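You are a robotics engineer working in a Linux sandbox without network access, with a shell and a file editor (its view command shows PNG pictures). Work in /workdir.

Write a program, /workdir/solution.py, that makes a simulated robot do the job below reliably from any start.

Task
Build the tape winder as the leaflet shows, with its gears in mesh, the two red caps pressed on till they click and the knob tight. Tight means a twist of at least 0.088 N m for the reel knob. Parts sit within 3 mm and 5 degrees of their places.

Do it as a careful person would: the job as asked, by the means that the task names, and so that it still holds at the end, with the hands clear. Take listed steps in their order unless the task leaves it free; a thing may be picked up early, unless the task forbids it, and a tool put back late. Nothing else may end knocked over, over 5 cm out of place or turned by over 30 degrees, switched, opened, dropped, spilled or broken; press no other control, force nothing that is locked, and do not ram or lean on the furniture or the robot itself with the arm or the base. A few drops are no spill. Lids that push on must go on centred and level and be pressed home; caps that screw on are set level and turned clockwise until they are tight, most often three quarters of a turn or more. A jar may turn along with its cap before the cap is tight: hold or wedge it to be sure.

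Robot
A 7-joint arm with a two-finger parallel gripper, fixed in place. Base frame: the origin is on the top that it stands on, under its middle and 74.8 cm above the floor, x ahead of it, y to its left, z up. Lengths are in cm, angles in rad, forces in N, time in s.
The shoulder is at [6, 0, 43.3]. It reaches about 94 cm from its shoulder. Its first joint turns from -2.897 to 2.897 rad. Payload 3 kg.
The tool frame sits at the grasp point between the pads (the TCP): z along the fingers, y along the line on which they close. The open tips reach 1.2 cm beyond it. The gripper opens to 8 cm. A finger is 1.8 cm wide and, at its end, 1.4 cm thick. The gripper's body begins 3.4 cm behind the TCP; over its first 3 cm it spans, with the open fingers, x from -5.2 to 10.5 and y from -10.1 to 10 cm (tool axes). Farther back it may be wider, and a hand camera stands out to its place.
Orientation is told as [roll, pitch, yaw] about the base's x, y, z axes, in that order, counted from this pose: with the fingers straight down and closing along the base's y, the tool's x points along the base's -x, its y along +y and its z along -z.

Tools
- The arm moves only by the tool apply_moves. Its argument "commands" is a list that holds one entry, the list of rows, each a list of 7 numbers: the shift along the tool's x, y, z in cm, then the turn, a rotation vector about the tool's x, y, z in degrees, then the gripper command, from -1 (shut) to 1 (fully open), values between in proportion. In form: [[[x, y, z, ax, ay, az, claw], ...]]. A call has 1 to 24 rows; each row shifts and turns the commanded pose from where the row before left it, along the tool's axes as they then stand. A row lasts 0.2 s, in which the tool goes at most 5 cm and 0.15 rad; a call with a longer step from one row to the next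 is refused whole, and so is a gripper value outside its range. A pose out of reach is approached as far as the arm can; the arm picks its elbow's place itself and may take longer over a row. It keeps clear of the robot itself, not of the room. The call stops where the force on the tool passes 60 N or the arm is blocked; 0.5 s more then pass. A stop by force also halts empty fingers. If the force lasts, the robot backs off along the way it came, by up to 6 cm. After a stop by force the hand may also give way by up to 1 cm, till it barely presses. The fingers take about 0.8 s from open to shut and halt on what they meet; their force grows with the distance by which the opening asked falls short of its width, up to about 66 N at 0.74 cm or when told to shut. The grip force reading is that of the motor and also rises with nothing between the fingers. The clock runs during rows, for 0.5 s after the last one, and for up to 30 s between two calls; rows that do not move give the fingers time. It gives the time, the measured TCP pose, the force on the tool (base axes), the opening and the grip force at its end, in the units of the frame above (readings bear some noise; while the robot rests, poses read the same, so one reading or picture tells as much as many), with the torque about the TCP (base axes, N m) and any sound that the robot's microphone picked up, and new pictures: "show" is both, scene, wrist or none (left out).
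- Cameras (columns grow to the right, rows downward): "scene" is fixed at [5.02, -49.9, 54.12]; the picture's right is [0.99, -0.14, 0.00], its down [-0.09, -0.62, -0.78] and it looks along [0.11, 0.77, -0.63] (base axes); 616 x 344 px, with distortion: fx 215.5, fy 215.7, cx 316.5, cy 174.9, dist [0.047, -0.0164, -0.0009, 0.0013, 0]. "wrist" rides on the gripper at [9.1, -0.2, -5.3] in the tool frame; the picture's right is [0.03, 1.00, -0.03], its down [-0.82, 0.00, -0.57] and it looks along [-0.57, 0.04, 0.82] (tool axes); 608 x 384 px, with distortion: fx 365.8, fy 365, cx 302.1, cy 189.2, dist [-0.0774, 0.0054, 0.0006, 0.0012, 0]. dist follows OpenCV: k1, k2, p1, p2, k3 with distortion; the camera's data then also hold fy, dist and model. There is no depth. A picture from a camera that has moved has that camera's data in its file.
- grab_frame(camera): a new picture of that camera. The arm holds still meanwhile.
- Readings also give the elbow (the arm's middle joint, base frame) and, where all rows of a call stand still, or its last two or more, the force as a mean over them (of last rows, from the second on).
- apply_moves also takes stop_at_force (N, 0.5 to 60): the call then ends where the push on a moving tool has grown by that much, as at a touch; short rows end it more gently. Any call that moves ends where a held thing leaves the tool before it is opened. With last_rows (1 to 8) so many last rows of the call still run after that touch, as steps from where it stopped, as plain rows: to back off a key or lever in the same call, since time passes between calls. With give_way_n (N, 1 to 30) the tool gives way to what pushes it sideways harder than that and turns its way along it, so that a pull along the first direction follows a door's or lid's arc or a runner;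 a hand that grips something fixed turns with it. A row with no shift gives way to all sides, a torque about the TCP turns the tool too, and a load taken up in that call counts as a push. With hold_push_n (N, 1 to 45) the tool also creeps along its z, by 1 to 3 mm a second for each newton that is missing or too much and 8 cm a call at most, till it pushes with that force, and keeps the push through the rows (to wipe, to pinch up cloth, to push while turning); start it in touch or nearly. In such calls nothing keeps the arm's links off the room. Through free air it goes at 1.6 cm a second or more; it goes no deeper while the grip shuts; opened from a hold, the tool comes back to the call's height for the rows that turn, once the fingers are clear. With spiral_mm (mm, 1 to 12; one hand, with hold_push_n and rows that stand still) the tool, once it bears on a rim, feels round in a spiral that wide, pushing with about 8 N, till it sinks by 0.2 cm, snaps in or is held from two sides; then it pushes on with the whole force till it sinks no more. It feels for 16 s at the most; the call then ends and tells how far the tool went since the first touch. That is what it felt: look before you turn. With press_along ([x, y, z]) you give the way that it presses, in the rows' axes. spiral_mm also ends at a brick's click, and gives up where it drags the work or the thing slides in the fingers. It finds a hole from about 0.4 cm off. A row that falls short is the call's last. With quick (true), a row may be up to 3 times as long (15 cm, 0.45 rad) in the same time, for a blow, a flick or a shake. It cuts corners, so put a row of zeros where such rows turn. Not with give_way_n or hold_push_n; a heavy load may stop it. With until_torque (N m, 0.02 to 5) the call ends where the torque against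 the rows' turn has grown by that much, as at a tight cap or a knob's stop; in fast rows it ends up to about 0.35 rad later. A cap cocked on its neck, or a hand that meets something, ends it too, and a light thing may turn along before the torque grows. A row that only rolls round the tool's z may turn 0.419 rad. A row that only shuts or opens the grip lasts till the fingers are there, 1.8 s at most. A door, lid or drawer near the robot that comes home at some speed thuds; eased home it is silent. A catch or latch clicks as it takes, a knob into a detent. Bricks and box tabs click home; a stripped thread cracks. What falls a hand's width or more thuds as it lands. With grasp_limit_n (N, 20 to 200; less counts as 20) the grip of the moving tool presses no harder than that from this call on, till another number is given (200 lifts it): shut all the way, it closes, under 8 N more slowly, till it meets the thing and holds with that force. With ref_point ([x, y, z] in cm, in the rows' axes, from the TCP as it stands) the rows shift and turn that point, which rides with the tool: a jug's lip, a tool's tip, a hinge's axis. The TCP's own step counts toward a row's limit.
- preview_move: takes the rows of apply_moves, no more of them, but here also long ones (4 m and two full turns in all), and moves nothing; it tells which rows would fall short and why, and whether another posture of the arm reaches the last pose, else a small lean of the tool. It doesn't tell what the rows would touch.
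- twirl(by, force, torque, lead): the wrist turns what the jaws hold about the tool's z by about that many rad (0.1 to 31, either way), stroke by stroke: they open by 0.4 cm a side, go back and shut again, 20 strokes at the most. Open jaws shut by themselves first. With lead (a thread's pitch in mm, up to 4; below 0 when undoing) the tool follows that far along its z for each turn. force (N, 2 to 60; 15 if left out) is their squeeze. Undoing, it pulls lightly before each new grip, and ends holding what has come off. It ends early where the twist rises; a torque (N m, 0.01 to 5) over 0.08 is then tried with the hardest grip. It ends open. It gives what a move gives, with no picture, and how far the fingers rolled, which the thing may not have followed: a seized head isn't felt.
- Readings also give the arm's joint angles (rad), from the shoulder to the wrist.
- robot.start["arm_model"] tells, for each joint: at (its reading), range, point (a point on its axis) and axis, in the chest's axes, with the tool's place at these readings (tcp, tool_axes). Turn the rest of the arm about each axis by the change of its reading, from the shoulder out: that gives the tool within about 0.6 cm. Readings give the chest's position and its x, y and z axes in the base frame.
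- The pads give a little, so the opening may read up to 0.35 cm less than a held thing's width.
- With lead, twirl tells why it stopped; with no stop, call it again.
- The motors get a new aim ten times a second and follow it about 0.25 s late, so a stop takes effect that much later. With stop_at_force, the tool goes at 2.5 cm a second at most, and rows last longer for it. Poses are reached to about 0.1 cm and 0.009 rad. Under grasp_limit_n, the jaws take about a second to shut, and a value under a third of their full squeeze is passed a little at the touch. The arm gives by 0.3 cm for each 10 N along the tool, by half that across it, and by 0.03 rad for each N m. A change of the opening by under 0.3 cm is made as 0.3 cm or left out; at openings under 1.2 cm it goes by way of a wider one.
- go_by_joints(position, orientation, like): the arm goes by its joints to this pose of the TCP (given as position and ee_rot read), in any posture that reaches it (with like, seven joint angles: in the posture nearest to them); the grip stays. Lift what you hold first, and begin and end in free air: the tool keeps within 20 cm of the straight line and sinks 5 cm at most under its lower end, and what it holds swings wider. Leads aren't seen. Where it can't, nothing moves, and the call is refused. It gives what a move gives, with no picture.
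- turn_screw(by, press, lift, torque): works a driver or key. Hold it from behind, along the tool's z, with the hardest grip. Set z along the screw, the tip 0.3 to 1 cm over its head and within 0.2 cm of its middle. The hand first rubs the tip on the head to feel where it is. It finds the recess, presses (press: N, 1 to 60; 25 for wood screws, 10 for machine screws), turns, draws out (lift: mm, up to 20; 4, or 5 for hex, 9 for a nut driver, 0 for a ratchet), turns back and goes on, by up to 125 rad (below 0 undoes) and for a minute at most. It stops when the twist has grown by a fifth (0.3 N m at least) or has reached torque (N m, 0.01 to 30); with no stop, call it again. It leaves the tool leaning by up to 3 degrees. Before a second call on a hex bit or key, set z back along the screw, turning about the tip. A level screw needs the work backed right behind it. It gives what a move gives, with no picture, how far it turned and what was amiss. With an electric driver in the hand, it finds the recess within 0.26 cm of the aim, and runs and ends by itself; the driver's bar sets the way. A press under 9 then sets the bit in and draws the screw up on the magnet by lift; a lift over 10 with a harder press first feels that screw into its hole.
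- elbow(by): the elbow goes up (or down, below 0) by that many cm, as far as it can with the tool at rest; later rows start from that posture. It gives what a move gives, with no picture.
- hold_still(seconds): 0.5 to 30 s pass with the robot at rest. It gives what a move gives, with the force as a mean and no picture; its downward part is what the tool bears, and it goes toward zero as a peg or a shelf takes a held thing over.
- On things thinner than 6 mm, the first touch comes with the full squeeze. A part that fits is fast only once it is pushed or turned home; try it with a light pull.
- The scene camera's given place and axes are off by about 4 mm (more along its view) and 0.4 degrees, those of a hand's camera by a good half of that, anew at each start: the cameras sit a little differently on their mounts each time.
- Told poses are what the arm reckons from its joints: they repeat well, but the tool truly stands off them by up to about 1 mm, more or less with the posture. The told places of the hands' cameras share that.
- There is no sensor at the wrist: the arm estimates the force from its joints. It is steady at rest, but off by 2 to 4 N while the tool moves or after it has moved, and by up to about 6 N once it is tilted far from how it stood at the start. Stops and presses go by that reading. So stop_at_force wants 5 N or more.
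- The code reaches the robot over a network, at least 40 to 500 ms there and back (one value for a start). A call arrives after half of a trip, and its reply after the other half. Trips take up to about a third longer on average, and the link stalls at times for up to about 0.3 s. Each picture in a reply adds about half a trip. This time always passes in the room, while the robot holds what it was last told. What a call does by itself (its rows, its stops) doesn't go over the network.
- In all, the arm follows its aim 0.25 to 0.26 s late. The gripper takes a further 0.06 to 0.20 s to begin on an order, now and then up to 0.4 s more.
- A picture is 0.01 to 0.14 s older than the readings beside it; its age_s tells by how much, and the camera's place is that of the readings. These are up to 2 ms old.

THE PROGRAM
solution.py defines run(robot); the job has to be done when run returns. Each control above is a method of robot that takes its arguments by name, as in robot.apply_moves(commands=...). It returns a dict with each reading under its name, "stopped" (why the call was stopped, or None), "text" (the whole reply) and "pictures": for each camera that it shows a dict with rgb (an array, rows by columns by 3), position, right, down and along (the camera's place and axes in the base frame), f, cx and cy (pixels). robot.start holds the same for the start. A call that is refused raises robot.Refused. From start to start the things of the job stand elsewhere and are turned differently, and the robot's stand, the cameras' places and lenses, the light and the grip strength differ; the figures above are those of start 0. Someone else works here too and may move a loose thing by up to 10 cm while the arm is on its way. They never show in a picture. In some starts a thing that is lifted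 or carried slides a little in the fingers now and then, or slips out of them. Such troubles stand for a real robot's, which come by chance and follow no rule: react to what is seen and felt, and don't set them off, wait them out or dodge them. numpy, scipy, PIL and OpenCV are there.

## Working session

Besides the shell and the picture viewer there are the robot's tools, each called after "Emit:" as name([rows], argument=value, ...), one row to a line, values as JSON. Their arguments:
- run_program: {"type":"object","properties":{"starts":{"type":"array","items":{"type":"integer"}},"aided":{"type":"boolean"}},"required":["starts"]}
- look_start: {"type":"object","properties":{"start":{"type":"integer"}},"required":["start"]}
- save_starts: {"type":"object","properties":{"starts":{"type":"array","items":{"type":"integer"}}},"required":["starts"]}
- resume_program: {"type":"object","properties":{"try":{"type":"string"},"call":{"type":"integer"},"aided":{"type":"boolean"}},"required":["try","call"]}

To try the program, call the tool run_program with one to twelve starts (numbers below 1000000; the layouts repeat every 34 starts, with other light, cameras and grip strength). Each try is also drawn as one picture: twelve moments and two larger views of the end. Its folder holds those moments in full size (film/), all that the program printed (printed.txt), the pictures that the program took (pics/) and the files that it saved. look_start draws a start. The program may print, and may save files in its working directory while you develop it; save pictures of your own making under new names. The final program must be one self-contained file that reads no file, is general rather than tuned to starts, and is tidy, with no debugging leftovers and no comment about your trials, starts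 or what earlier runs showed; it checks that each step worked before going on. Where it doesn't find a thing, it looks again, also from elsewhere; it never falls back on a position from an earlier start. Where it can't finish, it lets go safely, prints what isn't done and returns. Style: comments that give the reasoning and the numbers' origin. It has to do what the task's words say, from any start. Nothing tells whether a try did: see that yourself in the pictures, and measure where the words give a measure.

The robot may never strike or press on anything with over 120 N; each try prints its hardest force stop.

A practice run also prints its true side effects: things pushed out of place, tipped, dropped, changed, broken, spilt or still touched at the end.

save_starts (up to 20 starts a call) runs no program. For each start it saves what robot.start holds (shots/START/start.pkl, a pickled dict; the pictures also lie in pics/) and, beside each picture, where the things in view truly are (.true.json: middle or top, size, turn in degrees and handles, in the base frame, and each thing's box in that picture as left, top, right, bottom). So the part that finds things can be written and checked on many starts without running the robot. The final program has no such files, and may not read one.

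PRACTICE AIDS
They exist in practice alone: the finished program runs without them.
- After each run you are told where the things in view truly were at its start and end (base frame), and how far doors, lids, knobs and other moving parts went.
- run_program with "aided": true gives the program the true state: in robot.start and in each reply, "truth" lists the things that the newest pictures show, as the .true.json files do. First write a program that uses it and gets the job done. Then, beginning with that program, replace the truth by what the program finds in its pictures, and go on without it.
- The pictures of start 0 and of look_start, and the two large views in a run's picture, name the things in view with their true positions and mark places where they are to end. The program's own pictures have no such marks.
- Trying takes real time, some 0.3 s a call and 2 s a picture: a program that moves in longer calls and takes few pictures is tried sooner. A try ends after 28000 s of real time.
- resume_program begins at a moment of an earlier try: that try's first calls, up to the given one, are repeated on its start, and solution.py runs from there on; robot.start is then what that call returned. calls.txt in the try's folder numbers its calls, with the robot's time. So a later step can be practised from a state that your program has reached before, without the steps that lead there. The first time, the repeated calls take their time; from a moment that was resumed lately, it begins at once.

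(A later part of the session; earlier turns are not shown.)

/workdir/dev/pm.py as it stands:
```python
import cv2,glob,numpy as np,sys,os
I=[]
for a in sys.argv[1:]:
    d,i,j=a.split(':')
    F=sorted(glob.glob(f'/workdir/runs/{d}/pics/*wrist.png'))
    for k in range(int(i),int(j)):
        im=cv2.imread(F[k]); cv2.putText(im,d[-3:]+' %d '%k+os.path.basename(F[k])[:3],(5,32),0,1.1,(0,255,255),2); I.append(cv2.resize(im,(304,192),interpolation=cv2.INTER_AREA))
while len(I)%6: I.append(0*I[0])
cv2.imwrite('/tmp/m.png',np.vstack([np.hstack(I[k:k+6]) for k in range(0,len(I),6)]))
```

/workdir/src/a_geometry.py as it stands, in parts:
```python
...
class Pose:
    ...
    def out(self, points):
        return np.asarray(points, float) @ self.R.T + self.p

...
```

```bash
cd /workdir && wc -l src/*.py && cat src/h_*.py | grep -v '#DBG'
```

```text
  124 src/a_geometry.py
  303 src/b_shapes.py
  101 src/c_fit.py
  156 src/d_find.py
  148 src/e_arm.py
  241 src/f_room.py
  190 src/g_parts.py
  544 src/h_job.py
 1807 total
# ---------------------------------------------------------------------------------------------
# The job
# ---------------------------------------------------------------------------------------------

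TOUCH = 7           # N; the force reading is off by up to 4 N while the arm moves
GRIP = 40           # N; ample for these light, solid parts
TWIST = 0.2         # N m; the task's 0.088, and 0.1 by which the reading strays
OVERVIEW = ((0, 2), (-17, 2), (-17, -12), (2, -12), (21, -12), (21, 2))     # in the base's frame
# Till they are fastened, the caps stop so far short on their snap bead and the knob on its thread.
SHORT = {CAP: 0.42, KNOB: 1.1}
PITCHES = (0, 0.2, -0.2, 0.4, -0.35, 0.6, 0.8, 1.0)     # beyond these the camera or the block meets the bench


@dataclass
class Grasp:
    tool: Pose
    width: float
    detour: float       # how far it is from the grasp for mounting; 0 for that one
    opening: float = 0
    before: Pose = None     # from where the fingers go in along their length
    joints: np.ndarray = None


def grasps(kind, part, board_yaw):
    """Yields the grasps on a part: the fingers along its axis, or pitched as the hand can be. For a
    part close to a step, they also close along the board's edges and beside the pads' middle."""
    upright = part.pose.tilt < 0.6
    faces = [part, part.flipped()] if kind.two_faced and not upright else [part]
    for (number, grip), face in itertools.product(enumerate(kind.grips), faces):
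        tips = max(grip.tips * part.scale, grip.reach * part.scale - PAD)
        asides = (0, 0.4, -0.4) if upright and grip.width < 2.3 and grip.tips < 1 else (0,)
        first = board_yaw - face.pose.yaw if upright else np.arctan2(face.pose.R[2, 1], face.pose.R[2, 0])
        for bearing in np.radians(grip.flats) if grip.flats else first + np.radians(range(0, 360, 15)):
            up = Z @ face.pose.R @ tool_axes(0, 0, bearing - np.pi / 2)
            plumb = np.arctan2(up[0], -up[2])       # the fingers' pitch when they lie along the axis
            if abs(up[1]) > (0.45 if upright else 0.14):
                continue
            leans = [0] * int(abs(plumb) < 0.8) + [wrap(pitch - plumb) for pitch in PITCHES]
            for lean, aside in itertools.product(leans, asides):
                height = tips + max(TIP * np.cos(lean) + 0.9 * abs(np.sin(lean)), -0.3)
                at = [*np.multiply(grip.at, part.scale), height] + aside * turn(Z * bearing) @ Y
                # To stand the part up, the hand can take back a lean from -0.5 to 0.8.
                yield Grasp(face.pose @ Pose(tool_axes(0, lean, bearing - np.pi / 2), at), grip.width * part.scale,
                            abs(lean) - np.clip(lean - 0.5, 0, 0.3) + abs(aside) / 2 + 0.4 * number)


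class Builder:
    def __init__(self, robot):
        self.robot, self.arm = robot, Arm(robot)
        self.room = self.finder = None
        self.surveys = 0
        self.chosen, self.failed = None, []     # tool poses: of the newest grasp, and of those that came to nothing

    # Getting to know the bench

    def find_base(self):
        """Finds the base, calibrates the hand camera on it and measures what is round it."""
        arm = self.arm
        room = self.room = Room(arm, Thing(BASE, spot_base(View(self.robot.start["pictures"]["scene"])), 1.0))
        _, back, height = room.bench.into(arm.pose.p)
        if back > 0:        # out from between the leaflet and the shelves
            arm.glide(Pose(arm.aim.R, room.bench.out([0, -2, height])))
        for _ in range(3):
            views = self.overview()
            for spin, slant in ((150, 0.5), (90, 0.8), (60, 0.2), (0, 0.6), (-20, 0.1), (-80, 0.5)):
                views.append(room.look_at(room.bench.out(3 * Z), 21, room.bench.yaw + np.radians(spin), slant, 2))
            base = calibrate(room.base, views)
            if support(base, views) > CONVINCING:
                break
            arm.mount = Pose()
            room.base = room.base.at(spot_base(views[0], room.bench.yaw, board_share=0.2))
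            room.bench = room.base.pose
        else:
            raise Trouble("the winder's base is nowhere to be seen")
        room.base, room.bench = base, Pose(turn(Z * base.pose.yaw), base.pose.p)
        room.board, board_colour = measure_board(views, room.bench)
        clarity, *leaflet = measure_leaflet(views, room.bench)
        if clarity > 0.15:
            room.leaflet, room.leaflet_width = leaflet
        self.finder = Finder(room, board_colour)
        self.finder.take_stock(views)

    def survey(self):
        """Looks over the whole bench again."""
        views = self.overview()
        self.measure_base(views)
        self.finder.take_stock(views)

    def overview(self):
        """Pictures of the whole bench, from somewhat other places each time."""
        room = self.room
        swung, farther = ((0, 0), (-0.7, 3), (0.5, 6))[self.surveys % 3]
        self.surveys += 1
        self.arm.jaws(8)
        return [room.look_at(room.bench.out([u, v, 0]), 30 + farther, room.bench.yaw + np.pi / 2 + swung, 0.35, 3)
                for u, v in OVERVIEW]

    def side_look(self):
        """A picture from about above the fingers' place, but not from deeper in the cramped room
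        by the robot's stand. The hand is only shifted, not turned: what is measured from such a
        pair of pictures holds for the camera wherever that truly sits."""
        here = self.arm.aim
        ahead = unit(np.cross(here.R[:, 1], Z))
        poses = [here.shifted(x * ahead + y * np.cross(Z, ahead) + rise * Z)
                 for x, y in ((4.5, 0), (3.5, 3.5), (3.5, -3.5), (0, 5), (0, -5), (-4, 0)) for rise in (0, 2, 4, 6)]
        self.room.go_to_first(sorted(poses, key=lambda pose: -min(norm((pose.p - SHOULDER)[:2]), 22)))
        return self.arm.look()

    # Taking a part

    def choose_grasp(self, kind, part, liked):
        """The clear grasp that is most like the tool axes `liked`. One from which the part can go
        straight on to its spindle comes first."""
        room, ranked = self.room, []
        for width, options in itertools.groupby(grasps(kind, part, room.bench.yaw), lambda grasp: grasp.width):
            options = list(options)
            for spare, clearance in ((1.4, 0.13), (0.6, 0.13), (0.6, 0.45)):
                # Where the fingertips would meet the floor, or a flange's disc 3 mm over it, the
                # part is taken nearer to their ends.
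                tips = box_points(finger_boxes(width + spare), 0.6)
                lifts = [max(0, clearance - (q[:, 2] - room.floor_under(q, 0.25)).min())
                         for q in (grasp.tool.out(tips) for grasp in options)]
                tools = [grasp.tool.shifted(Z * lift) for grasp, lift in zip(options, lifts)]
                gaps = room.hand_gaps(tools, width + spare, target=part).T
                for grasp, tool, lift, (fingers, _, body) in zip(options, tools, lifts, gaps):
                    own = box_gaps(tool.into(part.cloud), finger_boxes(width + 0.5)).min()
                    # Across a part's axis the pads have more to spare than along it.
                    if fingers > 0.1 and body > 0.3 and own > 0 and lift < 0.45 + 0.42 * np.sin(part.pose.tilt) ** 2:
                        detour = grasp.detour + lift * (lift > 0.2) * abs(part.pose.R[2, 2])
                        cost = (20 * detour + 4 * bool(detour) + 10 * lift + tool.angle_to(Pose(liked))
                                - spare - 3 * min(fingers, 0.6) - 2 * min(body, 1.6)
                                + 3 * sum(norm(tool.p - old.p) < 1 and tool.angle_to(old) < 0.3 for old in self.failed))
                        ranked.append((cost, Grasp(tool, width, detour, width + spare)))
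        ranked = [grasp for _, grasp in sorted(ranked, key=lambda t: t[0])]
        for k, joints in room.reachable([grasp.tool for grasp in ranked]):
            tool = ranked[k].tool
            for run_up in (1, 4):       # the longer one leads in under the robot's plate
                before = tool @ Pose(p=Z * (tool.into(part.cloud)[:, 2].min() - TIP - run_up))
                way = [tool, *(before.toward(room.raised(before, 5.5), share) for share in (0, 0.5, 1))]
                postures, reached = self.arm.linkage.postures(way, near=joints)
                fingers, _, body = room.hand_gaps(way, ranked[k].opening, target=part)
                if reached.all() and min(*fingers, *body, body[-1] - 1, *room.arm_gaps(postures) - 0.5) > 0.1:
                    self.chosen = tool
                    return replace(ranked[k], before=before, joints=joints)
        raise Trouble("the fingers can't get at it")

    def approach(self, step):
        """Goes over a loose part for the step and measures it. Gives the part and a grasp on it."""
        arm, room, kind = self.arm, self.room, step.kind
        if all(known is not kind for known, _ in room.loose):
            self.survey()
        parts = [thing for known, thing in room.loose if known is kind]
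        if not parts:
            raise Trouble("it is nowhere to be seen")
        part = min(parts, key=lambda thing: norm(thing.middle - room.base.middle))
        number, outward = room.loose.index((kind, part)), part.middle - SHOULDER
        grasp = self.choose_grasp(kind, part, tool_axes(0, 0, np.arctan2(outward[1], outward[0]) + 0.3))
        for _ in range(3):
            arm.jaws(grasp.opening)
            if not room.travel(room.raised(grasp.before, 5.5), grasp.joints):
                raise Trouble("there is no free way to it")
            views = [arm.look(), self.side_look()]
            expected = part
            rating, part = self.finder.measure(step, views, expected)
            if rating < (FAIR if norm(part.middle - expected.middle) < 0.3 else CONVINCING):
                raise Trouble("it no longer lies where it was seen")
            room.loose[number] = kind, part
            grasp = self.choose_grasp(kind, part, arm.aim.R)
            if grasp.tool.angle_to(arm.aim) < 0.3:
                break
        return part, grasp

    def take(self, kind, part, grasp):
        """Shuts the fingers on the part."""
        arm, room = self.arm, self.room
        back = -grasp.tool.R[:, 2]
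        arm.jaws(grasp.opening)
        if not (room.travel(grasp.before, grasp.joints)
                and arm.ease(grasp.tool.shifted(0.5 * back), CREEP, stop_at_force=TOUCH)):
            raise Trouble("the fingers didn't get down round it")
        if not arm.ease(grasp.tool, 1, stop_at_force=TOUCH):
            arm.glide(arm.aim.shifted(0.1 * back))
        if kind is COIL:
            self.close_gently(grasp.width)
        else:
            arm.jaws(0, grasp_limit_n=GRIP)
        if abs(arm.opening + 0.05 - grasp.width) > 0.35:
            raise Trouble("the fingers didn't close on it")
        room.loose.remove((kind, part))
        middle = arm.pose.into(grasp.tool.p)
        room.held = part.at((arm.pose.inv() @ part.pose).shifted(-Y * middle[1]))     # the pads centre it
        if kind.two_faced and room.held.pose.R[2, 2] > 0:
            room.held = room.held.flipped()

    def close_gently(self, width):
        """Closes the fingers till they first bear: the coil is soft, and a millimetre more warps it.
        The jaws make no small moves, so each try is a fresh one."""
        arm = self.arm
        for opening in width + np.arange(0.06, -0.25, -0.03):
            arm.jaws(width + 0.6, grasp_limit_n=200)
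            arm.jaws(opening)
            if arm.grips or arm.opening < width - 0.07:
                return

    def put_down(self, kind):
        """Stands the held part on a free spot of the board, where it is easy to take. If the hand
        can't pitch so far, the part is let go as near to upright as it gets, and tips the rest."""
        arm, room = self.arm, self.room
        spots = room.bench.out(grid(np.arange(-24, 25, 2), np.arange(-14, 4, 2), 0)).reshape(-1, 3)
        cloud = np.vstack([thing.cloud for thing in room.things])
        free = norm((spots[:, None] - cloud)[..., :2]).min(1) * (room.floor_gaps(spots + Z) > 0.9)
        merit = (np.minimum(free, 7) - 0.03 * norm(spots - arm.pose.p)
                 - 0.3 * np.maximum(abs(norm((spots - SHOULDER)[:, :2]) - 50) - 14, 0))
        upright = np.arctan2(room.held.pose.R[0, 2], -room.held.pose.R[2, 2])
        points, poses = np.vstack([room.held.cloud, box_points(finger_boxes(arm.opening), 3)]), []
        for pitch in dict.fromkeys(np.clip(upright, -0.5 * limit, limit) for limit in (1.0, 0.85, 0.7, 0.5, 0)):
            choice = [Pose(R, spot - R @ room.held.middle * [1, 1, 0] + Z * (0.5 - (points @ R[2]).min()))
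                      for spot in spots[np.argsort(-merit)[:12:2]]
                      for R in (tool_axes(0, pitch, yaw) for yaw in np.radians(range(0, 360, 20)))]
            roomy = room.hand_gaps(choice, arm.opening)[2] > 0.9
            poses += sorted(itertools.compress(choice, roomy), key=arm.aim.angle_to)
        room.go_to_first(poses, 0.4)
        arm.glide(arm.aim.shifted(-0.6 * Z), 0.7, stop_at_force=TOUCH)
        part = self.let_go()
        if part.pose.tilt < 0.7:
            part = part.around(part.middle, turn(Z * part.pose.yaw))
        room.loose.append((kind, part.at(part.pose.shifted(Z * (room.bench.p[2] - part.cloud[:, 2].min())))))

    def let_go(self):
        """Opens the fingers a little and lifts them off. Gives the part as it was left."""
        arm, room = self.arm, self.room
        part = room.held and room.held.at(arm.pose @ room.held.pose)
        arm.jaws(arm.opening + 0.9)
        room.held = None
        arm.glide(arm.aim @ Pose(p=-2.5 * Z), 6)
        return part

    # Putting it on

    def seat(self, step):
        """Where the step's part is to be. Keyed parts and the idler go by how the gears stand."""
        base, spin = self.room.base, 0.0
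        gears = [wrap(self.room.mounted[gear].pose.yaw - base.pose.yaw, np.pi / 2)
                 for gear in STEPS[:2] if gear in self.room.mounted]
        if step.kind is IDLER:
            # A gap has to face each neighbour's tooth, and turns against it by the ratio of their teeth.
            spin = (np.pi - np.angle(np.exp(20j * gears[0]) + np.exp(12j * gears[1]))) / 12
        elif step.kind in (CRANK, LOWER_FLANGE):
            spin = gears[step.kind is LOWER_FLANGE]
        return Pose(turn(Z * (base.pose.yaw + spin)), base.place([*step.pin, step.seat]))

    def tip_height(self, step):
        """How far the tip of the step's spindle stands over its seat."""
        return (PIN_TOPS[step.pin] - step.seat) * self.room.base.scale

    def is_threaded(self, step, part):
        """Whether the part is upright with the spindle in its bore; the knob's thread catches at the
        very tip. Such a part is never lifted: it may bind, and take a gear or the base along."""
        x, y, z = self.seat(step).into(part.pose.p)
        return (np.hypot(x, y) < 0.5 and part.pose.tilt < 0.26
                and z < self.tip_height(step) + (0.4 if step.kind is KNOB else -0.2))

    def go_over(self, step):
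        """Carries the part over its spindle. Gives by how much it is spun against its seat, which a
        part that looks the same again may be."""
        arm, room, kind = self.arm, self.room, step.kind
        seat, grip = self.seat(step), room.held.pose.inv()
        spins = np.radians(np.arange(0, 360, kind.period or 15))
        if not kind.period:
            spins = spins - np.arctan2(-grip.R[0, 1], grip.R[1, 1])
        spins = [Pose(turn(Z * spin)) for spin in spins]
        tools = [seat @ spin @ grip for spin in spins]
        fingers, _, body = room.hand_gaps(tools, arm.opening + 0.9)
        # Across the row of spindles the hand has the most room.
        liked = Pose(tool_axes(0, 0, room.base.pose.yaw + 0.05))
        costs = [liked.angle_to(tool) for tool in tools] - 8 * np.minimum(fingers, 0.5) - 8 * np.minimum(body, 0.2)
        order = [k for k in np.argsort(costs) if fingers[k] > -0.1 and body[k] > -0.3]
        for k, joints in room.reachable([tools[k] for k in order]):
            if room.travel(tools[order[k]].shifted(Z * (self.tip_height(step) + 1.2)), joints):
                return spins[order[k]]
        raise Trouble("it can't be brought to its spindle as it is held")

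    def measure_held(self, view):
        """Finds how the part now sits between the fingers. It may well have slid down. Seldom has it
        swung or rolled on the pads, so that has to show far more clearly."""
        room, tool = self.room, view.tool
        slips = [(0.13 if swung else 0.03 * bool(down), Pose(turn(Y * swung), Z * down))
                 for down in (0, 0.35, 0.7) for swung in (0, 0.2, -0.2)]
        slips += [(0.13, Pose(p=X * rolled)) for rolled in (0.4, -0.4, 0.7, -0.7)]
        found = []
        for doubt, slip in slips:
            part = fit(room.held.at(tool @ slip @ room.held.pose), [view], (0.06, 0.1, 0.1, 0.005, 0.05, 0.05),
                       (9,) + COARSE_TO_FINE, axes=tool.R)
            found.append((support(part, [view]) - doubt, part))
        rating, part = max(found, key=lambda t: t[0])
        # A black part shows faintly between the dark fingers, and the grip may warp the coil. Then
        # it is better taken to sit as it was gripped.
        lost, trusted = (FAIR / 2, CONVINCING) if part.shape is COIL.shape else (0.8 * FAIR, FAIR)
        if rating > trusted:
            room.held = part.at(tool.inv() @ part.pose)
        elif rating < lost:
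            raise Trouble("it has slipped between the fingers")

    def measure_base(self, views):
        """Brings up to date where the base stands, as the camera sees it with the hand turned as it
        is, and how the gears are turned. The base is light, and a part that goes on can nudge it."""
        room = self.room
        last = Pose(turn(Z * room.base.pose.yaw), [*room.base.pose.p[:2], room.bench.p[2]])

        def guesses():
            yield last, (5,) + FINE
            for shift in (0 * Z, *ring(0.6, 0)[::4, :3]):
                yield last.shifted(shift), FAR_TO_FINE[2:]
            yield spot_base(views[0], last.yaw, board_share=0), FAR_TO_FINE

        found = []
        for pose, reaches in guesses():
            room.move_base(pose)
            base = fit(room.base, views, (0.3, 0.3, 0.06, 0.002, 0.002, 0.02), reaches, room.mounted.values())
            room.move_base(base.pose)
            rating = support(base, views, room.mounted.values())
            found.append((rating * (rating > CONVINCING or norm(base.pose.p - last.p) < 0.5), base.pose))
            if rating > CONVINCING:
                break
        rating, pose = max(found, key=lambda t: t[0])
        if rating < FAIR:
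            room.move_base(last)
            raise Trouble("the base isn't where it stood")
        room.move_base(pose)
        for step in STEPS[:2]:
            if step in room.mounted:
                gear = room.mounted[step]
                others = [thing for thing in room.winder if thing is not gear]
                gear = gear.at(Pose(turn(Z * gear.pose.yaw), self.seat(step).p))
                gear = fit(gear, views, (0.03, 0.03, 0.03, 0.005, 0.005, 0.1), others=others)
                if support(gear, views, others) > FAIR:
                    room.mounted[step] = gear

    def lower(self, step, goal):
        """Lowers the held part till its foot is at the goal. Where it catches on the way it is
        stirred, at first by little: once the spindle is in its bore, it drags the base along."""
        arm, room = self.arm, self.room
        tool = goal @ room.held.pose.inv()
        home = tool.p[2] + SHORT.get(step.kind, 0.3)
        arm.ease(tool.shifted(-0.2 * Z), 0.75, stop_at_force=TOUCH)
        if step.kind is KNOB:       # on its thread it stands hardly lower than on the spindle's tip
            arm.stir(0.15, 0, TOUCH)
        for radius in (0.12, 0.2, 0.28, 0.36):
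            if arm.pose.p[2] < home or arm.opening < 0.6:
                break
            arm.stir(radius, 0.14 * bool(step.kind.period), TOUCH)
        # A part that binds half way down drops home when the fingers let it go. The roller doesn't
        # bind: if it stops short, it stands on its post and has only slid up between the pads.
        if (not self.is_threaded(step, room.held.at(arm.pose @ room.held.pose))
                or step.kind is ROLLER and arm.pose.p[2] > home):
            sunk = max(0, tool.p[2] + self.tip_height(step) - arm.aim.p[2])
            arm.glide(arm.aim.shifted((sunk + 1.4) * Z), CREEP)
            raise Trouble("it doesn't go on its spindle")
        if step.kind in (CRANK, LOWER_FLANGE):      # with its gear it is turned straight, as in the leaflet
            arm.roll(wrap(goal.yaw - room.base.pose.yaw, np.pi / 2), 0.03)

    def press_cap(self, goal):
        """Presses on the cap with the shut fingertips till it clicks."""
        arm = self.arm
        top = goal.p + Z * (CAP.shape.height * self.room.base.scale + TIP)
        arm.jaws(0)
        arm.ease(Pose(arm.aim.R, top + 0.8 * Z), 3)
        arm.ease(Pose(arm.aim.R, top - 0.3 * Z), 0.75, stop_at_force=TOUCH)
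        # The arm yields 3 mm for each 10 N, and a push fit takes 42 N at the most.
        for _ in range(9):
            if "snap" in arm.sounds or abs(arm.reply["wrist_force"][2]) > 49:
                break
            arm.glide(arm.aim.shifted(-0.2 * Z), 0.5)
        arm.glide(Pose(arm.aim.R, top + 2 * Z), 4)
        if "snap" not in arm.sounds:
            raise Trouble("it didn't click")

    def screw_down(self):
        """Runs the held knob down its thread, which takes 35 rad at a pitch of 1 mm, and tightens it."""
        arm, room = self.arm, self.room
        foot, room.held = arm.pose.out(room.held.pose.p), None
        arm.jaws(arm.opening + 1.2)
        # The hand turns about its own axis, so that has to be the spindle's.
        arm.ease(Pose(tool_axes(0, 0, np.arctan2(-arm.aim.R[0, 1], arm.aim.R[1, 1])), foot + Z * (TIP + 0.25)), 1)
        # In the far half of the wrist's range a stroke swings the elbow toward the shelves. So each
        # call is a single stroke through the near half.
        arm.roll(-2.6 - arm.joints[6])
        upright = arm.aim.R
        for _ in range(20):
            arm.note(self.robot.twirl(by=2.9, force=20, torque=0.07, lead=1.0))
            arm.aim = arm.pose
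            bears = "twist" in str(arm.reply["stopped"])
            if arm.opening < 0.6 or arm.reply["stopped"] and not bears:
                raise Trouble("the fingers can't turn it on")
            arm.roll(turn_vector(arm.aim.R.T @ upright)[2])
            arm.glide(Pose(upright, arm.aim.p))
            if bears and self.tighten():
                return
        raise Trouble("it doesn't get tight")

    def tighten(self):
        """Turns the knob a little on and tells whether it is tight. The pads slip at 0.4 N m, so the
        thread is safe, and the push keeps the light base from turning along. A new grip can turn the
        knob back by a degree or two, which is all its tightness, so this has to be the last one."""
        arm = self.arm
        opening, twists = arm.opening, [0]
        arm.jaws(0, grasp_limit_n=GRIP)
        while len(twists) < 6 and min(twists[-2:]) < TWIST:
            arm.roll(0.08, 0.012, hold_push_n=12)
            twists.append(-arm.pose.R[:, 2] @ arm.reply["wrist_torque"])
        arm.glide(arm.aim @ Pose(p=-0.02 * Z))
        arm.jaws(opening)
        return min(twists[-2:]) >= TWIST

    def check(self, step, goal):
        """Sees that the part sits on its seat, and notes it as mounted."""
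        room = self.room
        views = [self.arm.look(), self.side_look()]
        room.mounted[step] = Thing(step.kind.shape, goal, room.base.scale)
        try:
            self.measure_base(views)
        finally:
            part = room.mounted.pop(step)
        # It may also have been left on a gear's teeth or square, or on the flange's hub.
        fits = [fit(part.at(part.pose @ Pose(turn(Z * spin), rise * Z)), views, (0.05, 0.05, 0.3, 0.05, 0.05, 0.1),
                    others=room.winder) for spin in (0, 0.13, -0.13) for rise in (0, 0.5, 0.9, 1.4)]
        rating, part = max(((support(part, views, room.winder), part) for part in fits), key=lambda t: t[0])
        # The crank droops by 5 degrees till it has its cap.
        if rating > FAIR and abs(self.seat(step).into(part.pose.p)).max() < 0.3 and part.pose.tilt < 0.13:
            room.mounted[step] = part
        elif step.kind in SHORT:        # its click or its twist has shown that it is fast
            room.mounted[step] = part.at(self.seat(step))
        else:
            raise Trouble("it doesn't sit on its seat")

    def line_up(self, step):
        """Brings the held part close over the tip of its spindle. Gives the pose in which it is to sit."""
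        arm, room = self.arm, self.room
        spin = self.go_over(step)
        above, posture = arm.aim, arm.joints
        views = [self.side_look()]
        if not room.travel(above, posture):
            raise Trouble("there is no free way to its spindle")
        views.append(arm.look())
        self.measure_held(views[1])
        for view in views:
            view.held = room.held.at(view.tool @ room.held.pose)
        self.measure_base(views)
        goal = self.seat(step) @ spin
        tool = (goal @ room.held.pose.inv()).shifted(Z * self.tip_height(step))
        arm.glide(tool.shifted(0.8 * Z), 1, stop_at_force=TOUCH)
        for rise in (0.5, 0.2):
            arm.ease(tool.shifted(rise * Z), 0.75, stop_at_force=TOUCH)
        return goal

    def fetch(self, step):
        """Gets the step's part into the fingers and in line with its spindle, wherever and however it
        lies. Gives the pose in which it is to sit."""
        kind = step.kind
        for _ in range(5):
            part, grasp = self.approach(step)
            self.take(kind, part, grasp)
            if self.is_threaded(step, part):
                seat = self.seat(step)
                amiss = wrap(part.pose.yaw - seat.yaw, np.radians(min(kind.period, 90) or 1e-3))
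                return Pose(turn(Z * (part.pose.yaw - amiss)), seat.p)
            if not self.arm.glide(grasp.before, 6):
                raise Trouble("it slipped out of the fingers")
            if not grasp.detour:
                return self.line_up(step)
            self.put_down(kind)
        raise Trouble("it can't be stood up")

    def mount(self, step):
        """Does one step of the leaflet."""
        goal = self.fetch(step)
        self.lower(step, goal)
        if step.kind is KNOB:
            self.screw_down()
        self.let_go()
        if step.kind is CAP:
            self.press_cap(goal)
        self.check(step, goal)

    def free_hand(self, kind):
        """Gets the hand empty and clear, wherever it is."""
        arm, room = self.arm, self.room
        if room.held and arm.opening > 0.6:
            try:
                self.put_down(kind)
                return
            except Trouble:     # then it is set down right here
                arm.glide(arm.aim.shifted(-Z * (arm.aim.p[2] - room.bench.p[2]) * arm.grips), 1, stop_at_force=TOUCH)
        self.let_go()

    def do(self, step):
        """Does the step, with a fresh look at the whole bench after each mishap. Tells whether it is done."""
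        self.arm.sounds, self.failed = "", []
        for attempt in range(9):
            try:
                if attempt:
                    self.survey()
                self.mount(step)
                return True
            except (Trouble, self.robot.Refused) as trouble:
                print(f"{step.kind.name}: {trouble}")
                self.failed += [self.chosen] if self.chosen else []
                self.free_hand(step.kind)
        return False

    def build(self):
        """Gives the steps that are left undone."""
        try:
            self.find_base()
        except Trouble as trouble:
            print(trouble)
            return STEPS
        undone = list(itertools.dropwhile(self.do, STEPS))
        self.arm.glide(self.room.raised(self.arm.aim, 18))
        return undone


def run(robot):
    undone = Builder(robot).build()
    print("Not mounted: " + ", ".join(step.kind.name for step in undone) if undone else "The winder is built.")
```

```bash
cd /workdir && ls runs/043_start622/pics/*wrist.png | wc -l; python3 dev/pm.py 043_start622:48:78
```

```text
91
```

View /tmp/m.png

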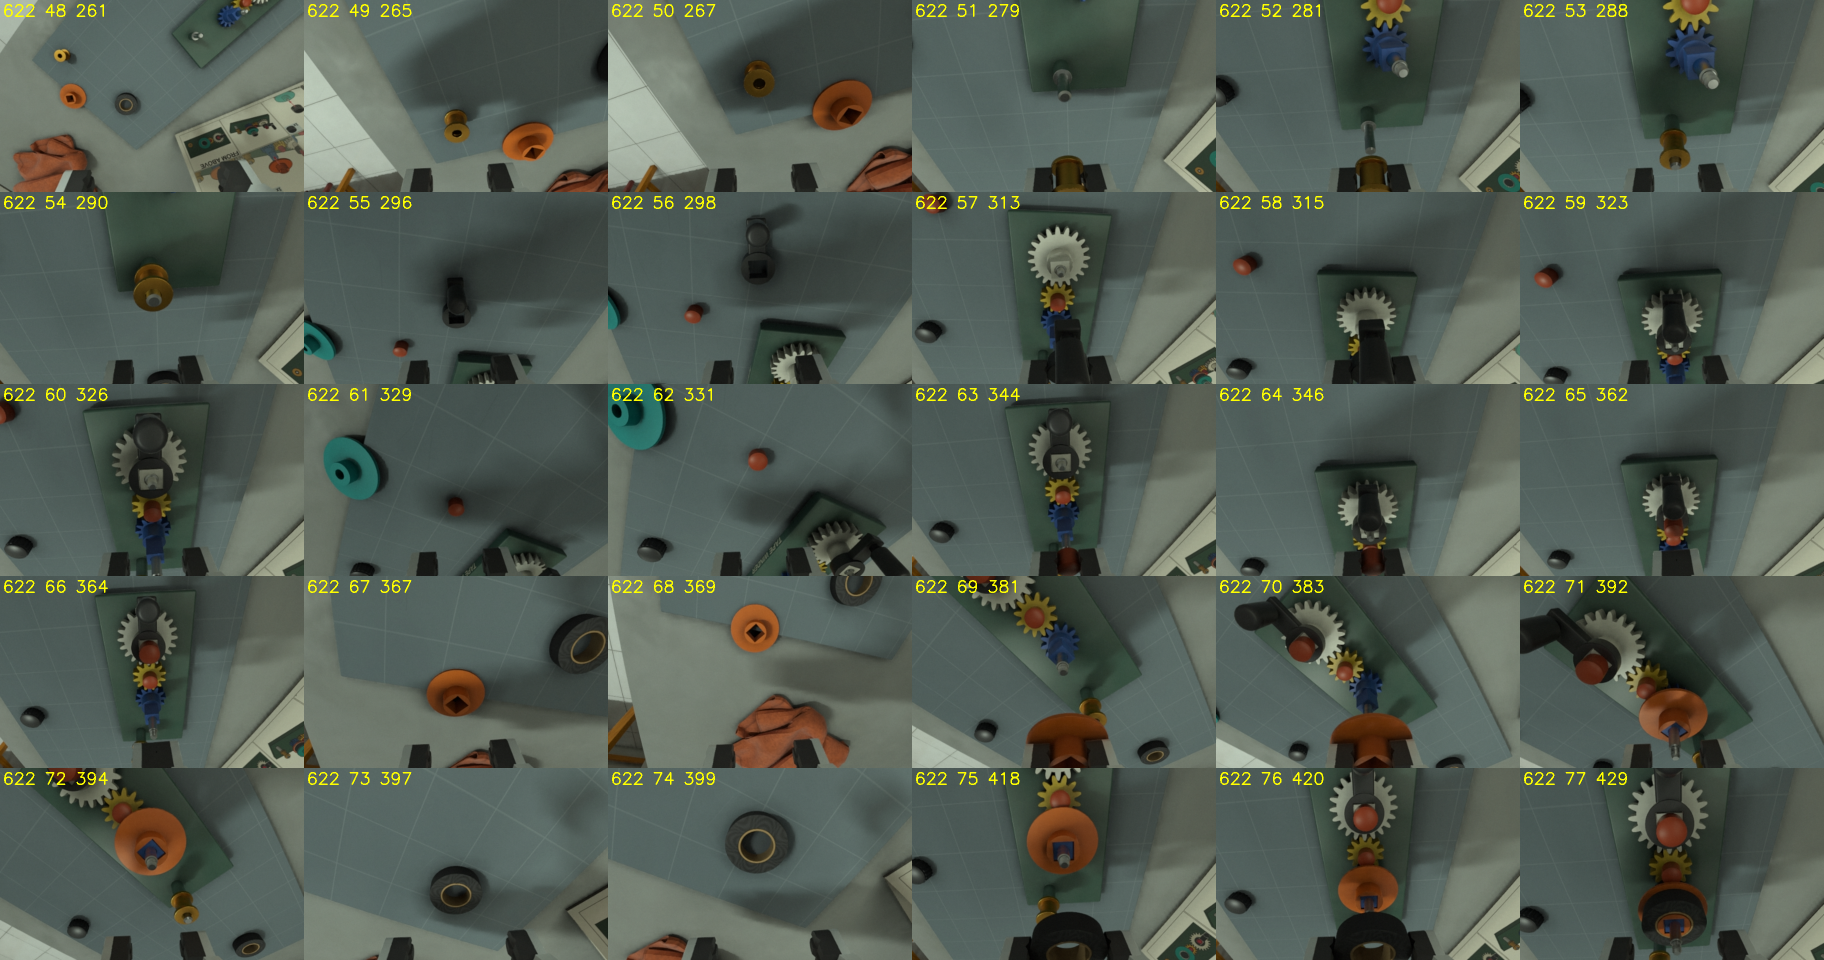

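```bash
cd /workdir && ls runs/043_start622 runs/043_start622/film; awk 'NF>4' runs/043_start622/calls.txt | head; python3 - <<'E'
L=[l.split() for l in open('runs/043_start622/calls.txt')]
t0=0;out=[];g=0
for l in L:
    t=float(l[1]); 
    if l[3]=='grab_frame': g+=1; out.append(f"[{l[0]}:PIC{g}]")
    else: out.append(f"{l[0]}:{l[3][0]}{t-t0:.1f}")
    t0=t
print(' '.join(out[130:]))
E
python3 dev/pm.py 043_start622:30:48
```

```text
runs/043_start622:
calls.txt
film
film.png
pics
printed.txt
solution.py

runs/043_start622/film:
00_0s.png
01_54s.png
02_77s.png
03_122s.png
04_178s.png
05_224s.png
06_311s.png
07_384s.png
08_530s.png
09_731s.png
10_820s.png
11_937s.png
131:a1.2 [132:PIC31] 133:a1.2 134:a0.8 135:a1.4 [136:PIC32] 137:a1.7 138:a1.2 139:a1.2 140:a3.3 141:a1.2 142:a1.2 [143:PIC33] 144:a1.1 145:a1.0 [146:PIC34] 147:a6.2 148:a1.7 149:g4.1 150:a1.0 [151:PIC35] 152:a1.2 [153:PIC36] 154:a5.0 155:a1.1 156:a3.2 157:a1.6 158:a1.2 159:a1.8 160:a1.0 161:a1.8 162:g1.6 163:a1.0 164:a1.4 165:a1.6 166:a1.0 167:a0.8 [168:PIC37] 169:a1.2 170:a1.0 171:a1.0 172:a1.4 [173:PIC38] 174:a1.6 175:a1.0 176:a1.0 177:a2.1 178:a1.2 179:a1.2 180:a1.6 181:a1.0 182:a1.7 183:a1.0 184:a1.0 185:a1.0 186:a1.3 [187:PIC39] 188:a1.1 189:a1.2 [190:PIC40] 191:a5.1 192:g2.5 [193:PIC41] 194:a1.2 [195:PIC42] 196:a4.3 197:a1.0 198:a2.4 199:a2.2 200:a1.2 201:a1.8 202:a1.3 203:a1.7 204:g1.3 205:a4.0 206:a1.6 207:a1.2 208:a1.2 209:a1.8 210:a1.5 211:g2.1 [212:PIC43] 213:g3.1 [214:PIC44] 215:a6.0 216:a5.4 [217:PIC45] 218:a2.2 219:g3.1 220:a1.5 [221:PIC46] 222:g2.4 [223:PIC47] 224:a2.2 [225:PIC48] 226:a14.6 227:g2.0 [228:PIC49] 229:a1.3 [230:PIC50] 231:a4.3 232:a1.2 233:a2.4 234:a2.2 235:a1.2 236:a1.8 237:a1.4 238:a1.2 239:g2.1 240:a1.4 [241:PIC51] 242:a1.1 [243:PIC52] 244:a1.4 245:a1.0 246:a1.2 247:a4.9 248:a1.2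 249:a1.2 [250:PIC53] 251:a1.2 [252:PIC54] 253:a4.4 254:a1.3 255:g2.3 256:a1.0 [257:PIC55] 258:g1.7 [259:PIC56] 260:a13.3 261:a0.9 262:g1.7 263:a0.8 264:a1.6 265:a3.0 266:a1.2 267:a1.8 268:a1.4 269:a1.6 270:g2.7 271:a0.8 272:a1.4 [273:PIC57] 274:a1.5 [275:PIC58] 276:a1.7 277:a1.2 278:a1.0 279:a3.4 280:a1.4 281:a1.3 282:a1.2 [283:PIC59] 284:a1.3 [285:PIC60] 286:a6.7 287:g1.6 [288:PIC61] 289:a1.3 [290:PIC62] 291:a6.0 292:a1.1 293:a3.0 294:a1.6 295:a1.2 296:a1.8 297:a1.0 298:a1.5 299:g1.4 300:a0.8 301:a1.4 [302:PIC63] 303:a1.3 [304:PIC64] 305:a3.5 306:a1.2 307:a1.5 308:a1.9 309:a1.6 310:a1.3 311:a1.8 312:a1.0 313:a1.7 314:a1.0 315:a1.0 316:a1.0 317:a1.0 318:a1.2 [319:PIC65] 320:a1.4 [321:PIC66] 322:a3.9 323:g3.4 [324:PIC67] 325:g1.8 [326:PIC68] 327:a4.3 328:g1.7 329:a2.6 330:a1.8 331:a1.3 332:a1.7 333:a1.0 334:a1.6 335:g2.9 336:a1.2 [337:PIC69] 338:a1.1 [339:PIC70] 340:a1.8 341:a1.1 342:a1.0 343:a5.5 344:a1.3 345:a1.0 346:a1.2 347:a1.2 [348:PIC71] 349:a1.5 [350:PIC72] 351:a3.4 352:g2.5 [353:PIC73] 354:a1.2 [355:PIC74] 356:a2.3 357:a1.1 358:a2.8 359:a1.8 360:a1.2 361:a1.2 362:a1.2 363:a1.2 364:a1.2 365:a1.2 366:a1.2 367:a1.2 368:a1.2 369:a1.0 370:a1.3 371:g2.3 372:a1.3 [373:PIC75] 374:a1.1 [375:PIC76] 376:a1.7 377:a1.2 378:a1.0 379:a5.4 380:a0.8 381:a1.2 382:a1.3 [383:PIC77] 384:a1.5 [385:PIC78] 386:a6.2 387:g2.8 [388:PIC79] 389:a1.2 [390:PIC80] 391:a5.5 392:a1.1 393:a3.6 394:a1.6 395:a1.2 396:a1.8 397:a1.0 398:a1.6 399:g2.8 400:a1.2 [401:PIC81] 402:a1.1 [403:PIC82] 404:a2.0 405:a1.2 406:a1.0 407:a3.7 408:a1.2 409:a1.2 [410:PIC83] 411:a1.3 [412:PIC84] 413:a3.7 414:g1.7 [415:PIC85] 416:a1.3 [417:PIC86] 418:a10.4 419:a1.1 420:a3.0 421:a1.8 422:a1.2 423:a1.6 424:a1.0 425:a1.3 426:g1.5 427:a1.2 [428:PIC87] 429:a1.2 [430:PIC88] 431:a1.7 432:a1.2 433:a1.2 434:a1.1 435:a5.4 436:a1.2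 437:a0.8 438:a2.8 439:t9.7 440:a2.6 441:a0.8 442:t9.9 443:a2.6 444:a0.8 445:t9.6 446:a2.6 447:a0.8 448:t9.7 449:a2.7 450:a0.8 451:t9.6 452:a2.6 453:a0.8 454:t9.7 455:a2.6 456:a0.8 457:t9.6 458:a2.6 459:a0.8 460:t9.7 461:a2.6 462:a0.8 463:t9.6 464:a2.7 465:a0.7 466:t9.7 467:a2.6 468:a0.8 469:t9.3 470:a2.6 471:a0.8 472:t9.1 473:a2.6 474:a0.8 475:t9.7 476:a2.6 477:a0.8 478:t9.3 479:a2.6 480:a0.8 481:t17.4 482:a1.4 483:a0.9 484:a1.6 485:a2.0 486:a2.0 487:a2.0 488:a0.8 489:a2.0 490:a1.2 491:a1.2 [492:PIC89] 493:a1.2 [494:PIC90] 495:a2.5
```

View /tmp/m.png

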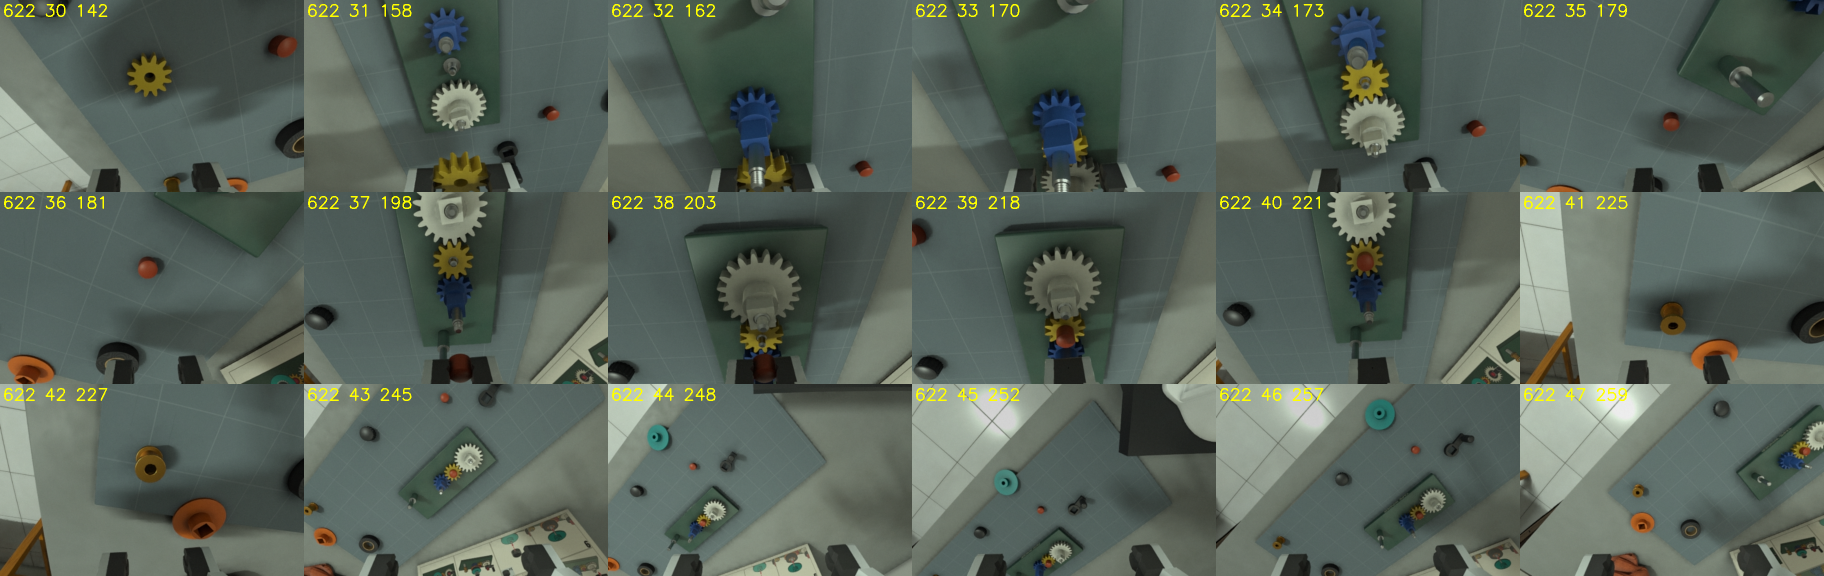

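```bash
cd /workdir && cat > solution.py <<'E'
def run(robot):
    print(robot.start.get("stopped"))
    print("\n".join(l for l in robot.start["text"].splitlines() if not l.startswith("chest")))
E
sed -n 1,75p src/e_arm.py | sed -n 50,75p; sed -n 75,148p src/e_arm.py
```

```text
            points, axes, R, p = self.forward(joints)
            # A radian weighs as much as 30 cm.
            error = np.c_[goal_p - p, 30 * turn_vector(goal_R @ R.transpose(0, 2, 1))]
            slopes = np.concatenate([np.cross(axes, p[:, None] - points), 30 * axes], 2)
            pull = (slopes @ error[..., None])[..., 0] + liking * (liked - joints)
            damping = np.ones_like(joints) * (0.3 + 4 * norm(error)[:, None]) + liking
            for _ in range(2):      # the second time with the joints held that press on their limits
                matrix = slopes @ slopes.transpose(0, 2, 1) + damping[..., None] * np.eye(7)
                step = np.linalg.solve(matrix, pull[..., None])[..., 0]
                damping = damping + 1e7 * ((joints <= low) & (step < 0) | (joints >= high) & (step > 0))
            joints = np.clip(joints + step / np.maximum(1, abs(step).max(1) / 0.4)[:, None], low, high)
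        return joints, norm(error) < 0.06


class Arm:
    """Moves the tool and keeps the newest readings."""

    def __init__(self, robot):
        self.robot, self.linkage, self.mount = robot, Linkage(robot.start), Pose()
        self.claw, self.sounds = 1.0, ""
        self.note(robot.start)
        self.aim = self.pose        # the commanded pose, from which rows count
        self.camera = self.pose.inv() @ View(robot.start["pictures"]["wrist"]).told

    def note(self, reply):
        self.pose = Pose(tool_axes(*reply["ee_rot"]), reply["position"])
        self.pose = Pose(tool_axes(*reply["ee_rot"]), reply["position"])
        self.joints, self.opening = np.array(reply["joint angles"]), reply["gripper_width"]
        self.sounds += " " + str(reply.get("heard", ""))
        self.reply = reply

    @property
    def grips(self):
        """Whether the pads bear on something. Idle, the motor reads up to 0.2 N; the thinnest grip is 1.3 cm."""
        return self.reply["gripper_force"] > 0.7 and self.opening > 0.6

    def look(self):
        picture = self.robot.grab_frame(camera="wrist")["pictures"]["wrist"]
        return View(picture, self.mount, self.pose, self.opening)

    @property
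    def false_alarm(self):
        """Whether the robot stopped for a lost part while the fingers are only set to a width. So
        lightly held, a part is taken for lost when it merely gives."""
        return "left the tool" in str(self.reply["stopped"]) and self.claw > -1

    def glide(self, goal, speed=12.0, **options):
        """Goes straight to the goal at about so many cm a second. Tells whether nothing stopped it."""
        count = int(max(norm(goal.p - self.aim.p) / (0.2 * speed), self.aim.angle_to(goal) / 0.12) + 0.999)
        return (self.follow([self.aim.toward(goal, (k + 1) / count) for k in range(count)], **options)
                or self.false_alarm and self.glide(goal, speed, **options))

    def follow(self, poses, **options):
        """Goes through the poses, one a row. Tells whether nothing stopped it."""
        rows = []
        for pose in poses:
            step, self.aim = self.aim.inv() @ pose, pose
            rows.append(np.r_[step.p, np.degrees(turn_vector(step.R)), self.claw].tolist())
        for first in range(0, len(rows), 24):
            self.note(self.robot.apply_moves(commands=[rows[first:first + 24]], **options))
            if self.reply["stopped"] or "out of reach" in self.reply["text"]:
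                self.aim = self.pose
                return False
        if "hold_push_n" in options:        # the push has moved the aim along the tool
            self.aim = self.aim @ Pose(p=Z * self.aim.into(self.pose.p)[2])
        return True

    def stir(self, radius, twist, push):
        """Circles out to the radius and back, twisting to and fro, while it pushes along the tool."""
        self.follow([self.aim @ Pose(turn(Z * twist * np.sin(2 * a)), turn(Z * 5 * a) @ X * radius * np.sin(a))
                     for a in np.linspace(0, np.pi, 25)[1:]], hold_push_n=push)

    def ease(self, goal, speed, **options):
        """Glides to the goal and makes up for how far the arm now stands off its aim. That comes
        from friction, so it holds only while the arm goes on in the same direction."""
        return self.glide(goal @ self.pose.inv() @ self.aim, speed, **options)

    def roll(self, angle, stride=0.3, **options):
        """Turns about the tool's z by so much a row; above zero that is clockwise from above."""
        angles = np.linspace(0, angle, int(abs(angle) / stride) + 2)[1:]
        return self.follow([self.aim @ Pose(turn(Z * a)) for a in angles], **options)

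    def swing(self, goal, joints):
        """Goes by the joints to the goal in the given posture. Tells whether nothing stopped it."""
        angles = Rotation.from_matrix(goal.R @ FINGERS_DOWN).as_euler("xyz")
        self.note(self.robot.go_by_joints(position=goal.p.tolist(), orientation=angles.tolist(), like=joints.tolist()))
        self.aim = self.pose if self.reply["stopped"] else goal
        return not self.reply["stopped"] or self.false_alarm and self.swing(goal, joints)

    def trace(self, goal, joints):
        """Goes the same way in rows. With 0.04 rad for all joints together, a row is under 4 cm long."""
        count = int(abs(joints - self.joints).sum() / 0.04) + 2
        _, _, R, p = self.linkage.forward(np.linspace(self.joints, joints, count)[1:])
        return self.follow([Pose(*q) for q in zip(R, p)]) and self.glide(goal)

    def jaws(self, opening, **options):
        self.claw = float(np.clip(opening / 4 - 1, -1, 1))
        self.note(self.robot.apply_moves(commands=[[[0, 0, 0, 0, 0, 0, self.claw]] * 2], **options))
```

Emit:
resume_program(try="043_start622", call=204)

```text
start 622: the program ran to its end; ended at 330 s after 0 calls; force stops 1, the hardest at 60 N; side effects: none; picture: runs/044_start622/film.png
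truly, at the start (base frame, cm): large gear middle [33.0, -13.1, 2.4], turned 131.0 degrees; idler gear middle [28.2, -9.6, 1.2], turned 105.0 degrees; reel gear middle [60.9, -50.4, 2.6], turned 166.0 degrees; crank middle [26.8, -18.9, 2.5], turned -38.0 degrees; lower flange middle [55.4, -57.1, 1.6], turned 4.0 degrees; label tape coil middle [57.4, -46.4, 1.4], turned 138.0 degrees; upper flange middle [20.8, -33.4, 1.2], turned -32.0 degrees; guide roller middle [47.2, -57.1, 1.8], turned -88.0 degrees; spindle cap middle [48.7, -39.4, 1.3], turned -131.0 degrees; spindle cap middle [27.4, -26.7, 1.3], turned 57.0 degrees; reel knob middle [32.6, -41.1, 1.4], turned -161.0 degrees
truly, at the end (base frame, cm): crank middle [26.8, -18.9, 2.5], turned -38.0 degrees; lower flange middle [55.4, -57.1, 1.6], turned 4.0 degrees; label tape coil middle [57.4, -46.4, 1.4], turned 138.0 degrees; upper flange middle [20.8, -33.5, 1.2], turned -32.0 degrees; guide roller middle [47.2, -57.1, 1.8], turned -91.0 degrees; reel knob middle [32.6, -41.1, 1.4], turned -161.0 degrees; work board middle [37.9, -30.5, 0.3], turned -49.0 degrees; winder base middle [41.5, -27.4, 4.4], turned -49.0 degrees; leaflet middle [66.9, -14.5, 12.3], turned -68.0 degrees
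None
time_s: 329.8
position: [45.37, -50.34, 7.8]
ee_rot: [-0.004, -0.007, -0.7]
wrist_force: [0.1, -3.3, -1.6]
wrist_torque: [0.44, -0.19, -0.03]
gripper_width: 0.0
gripper_force: 49.9
joint angles: [-0.967, 0.848, 0.058, 1.789, -0.094, 0.499, -0.147]
elbow: [23.01, -23.71, 57.99]
stops so far: 1, the hardest at 60 N
```

Emit:
resume_program(try="043_start622", call=205)

```text
start 622: the program ran to its end; ended at 334 s after 0 calls; force stops 0; side effects: none; picture: runs/045_start622/film.png
truly, at the start (base frame, cm): large gear middle [33.0, -13.1, 2.4], turned 131.0 degrees; idler gear middle [28.2, -9.6, 1.2], turned 105.0 degrees; reel gear middle [60.9, -50.4, 2.6], turned 166.0 degrees; crank middle [26.8, -18.9, 2.5], turned -38.0 degrees; lower flange middle [55.4, -57.1, 1.6], turned 4.0 degrees; label tape coil middle [57.4, -46.4, 1.4], turned 138.0 degrees; upper flange middle [20.8, -33.4, 1.2], turned -32.0 degrees; guide roller middle [47.2, -57.1, 1.8], turned -88.0 degrees; spindle cap middle [48.7, -39.4, 1.3], turned -131.0 degrees; spindle cap middle [27.4, -26.7, 1.3], turned 57.0 degrees; reel knob middle [32.6, -41.1, 1.4], turned -161.0 degrees
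truly, at the end (base frame, cm): large gear middle [37.7, -23.0, 3.9], turned 136.0 degrees; crank middle [26.8, -18.9, 2.5], turned -38.0 degrees; lower flange middle [55.4, -57.1, 1.6], turned 4.0 degrees; label tape coil middle [57.4, -46.4, 1.4], turned 138.0 degrees; upper flange middle [20.8, -33.5, 1.2], turned -32.0 degrees; guide roller middle [47.2, -57.1, 1.8], turned -91.0 degrees; reel knob middle [32.6, -41.1, 1.4], turned -161.0 degrees; work board middle [37.9, -30.5, 0.3], turned -49.0 degrees; winder base middle [41.5, -27.4, 4.4], turned -49.0 degrees; leaflet middle [66.9, -14.5, 12.3], turned -68.0 degrees
None
time_s: 333.8
position: [45.4, -50.31, 2.83]
ee_rot: [-0.002, -0.005, -0.698]
wrist_force: [0.6, -0.7, 0.0]
wrist_torque: [0.17, 0.0, 0.02]
gripper_width: 0.0
gripper_force: 49.9
joint angles: [-0.956, 0.97, 0.049, 1.717, -0.094, 0.452, -0.147]
elbow: [24.01, -24.91, 54.29]
joints allow a turn about the tool's z of: [2.793, -4.014]
stops so far: 1, the hardest at 60 N
```

Emit:
resume_program(try="043_start622", call=197)

```text
start 622: the program ran to its end; ended at 318 s after 0 calls; force stops 1, the hardest at 60 N; side effects: none; picture: runs/046_start622/film.png
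truly, at the start (base frame, cm): large gear middle [33.0, -13.1, 2.4], turned 131.0 degrees; idler gear middle [28.2, -9.6, 1.2], turned 105.0 degrees; reel gear middle [60.9, -50.4, 2.6], turned 166.0 degrees; crank middle [26.8, -18.9, 2.5], turned -38.0 degrees; lower flange middle [55.4, -57.1, 1.6], turned 4.0 degrees; label tape coil middle [57.4, -46.4, 1.4], turned 138.0 degrees; upper flange middle [20.8, -33.4, 1.2], turned -32.0 degrees; guide roller middle [47.2, -57.1, 1.8], turned -88.0 degrees; spindle cap middle [48.7, -39.4, 1.3], turned -131.0 degrees; spindle cap middle [27.4, -26.7, 1.3], turned 57.0 degrees; reel knob middle [32.6, -41.1, 1.4], turned -161.0 degrees
truly, at the end (base frame, cm): large gear middle [37.7, -23.0, 3.9], turned 136.0 degrees; idler gear middle [40.2, -25.9, 2.7], turned -70.0 degrees; reel gear middle [42.1, -28.1, 4.1], turned 134.0 degrees; crank middle [26.8, -18.9, 2.5], turned -38.0 degrees; lower flange middle [55.4, -57.1, 1.6], turned 4.0 degrees; label tape coil middle [57.4, -46.4, 1.4], turned 138.0 degrees; upper flange middle [20.8, -33.5, 1.2], turned -32.0 degrees; guide roller middle [47.2, -57.2, 1.8], turned -88.0 degrees; spindle cap middle [40.2, -25.9, 3.8], turned -155.0 degrees; reel knob middle [32.6, -41.1, 1.4], turned -161.0 degrees; work board middle [37.9, -30.5, 0.3], turned -49.0 degrees; winder base middle [41.5, -27.4, 4.4], turned -49.0 degrees
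None
time_s: 317.9
position: [47.24, -57.11, 7.52]
ee_rot: [-0.002, -0.002, -0.599]
wrist_force: [0.9, -1.1, -0.7]
wrist_torque: [0.29, 0.06, -0.03]
gripper_width: 3.5
gripper_force: 0.0
joint angles: [-1.021, 1.016, 0.091, 1.454, -0.126, 0.675, -0.276]
elbow: [22.91, -26.21, 52.99]
joints allow a turn about the tool's z of: [2.793, -3.665]
stops so far: 1, the hardest at 60 N
```

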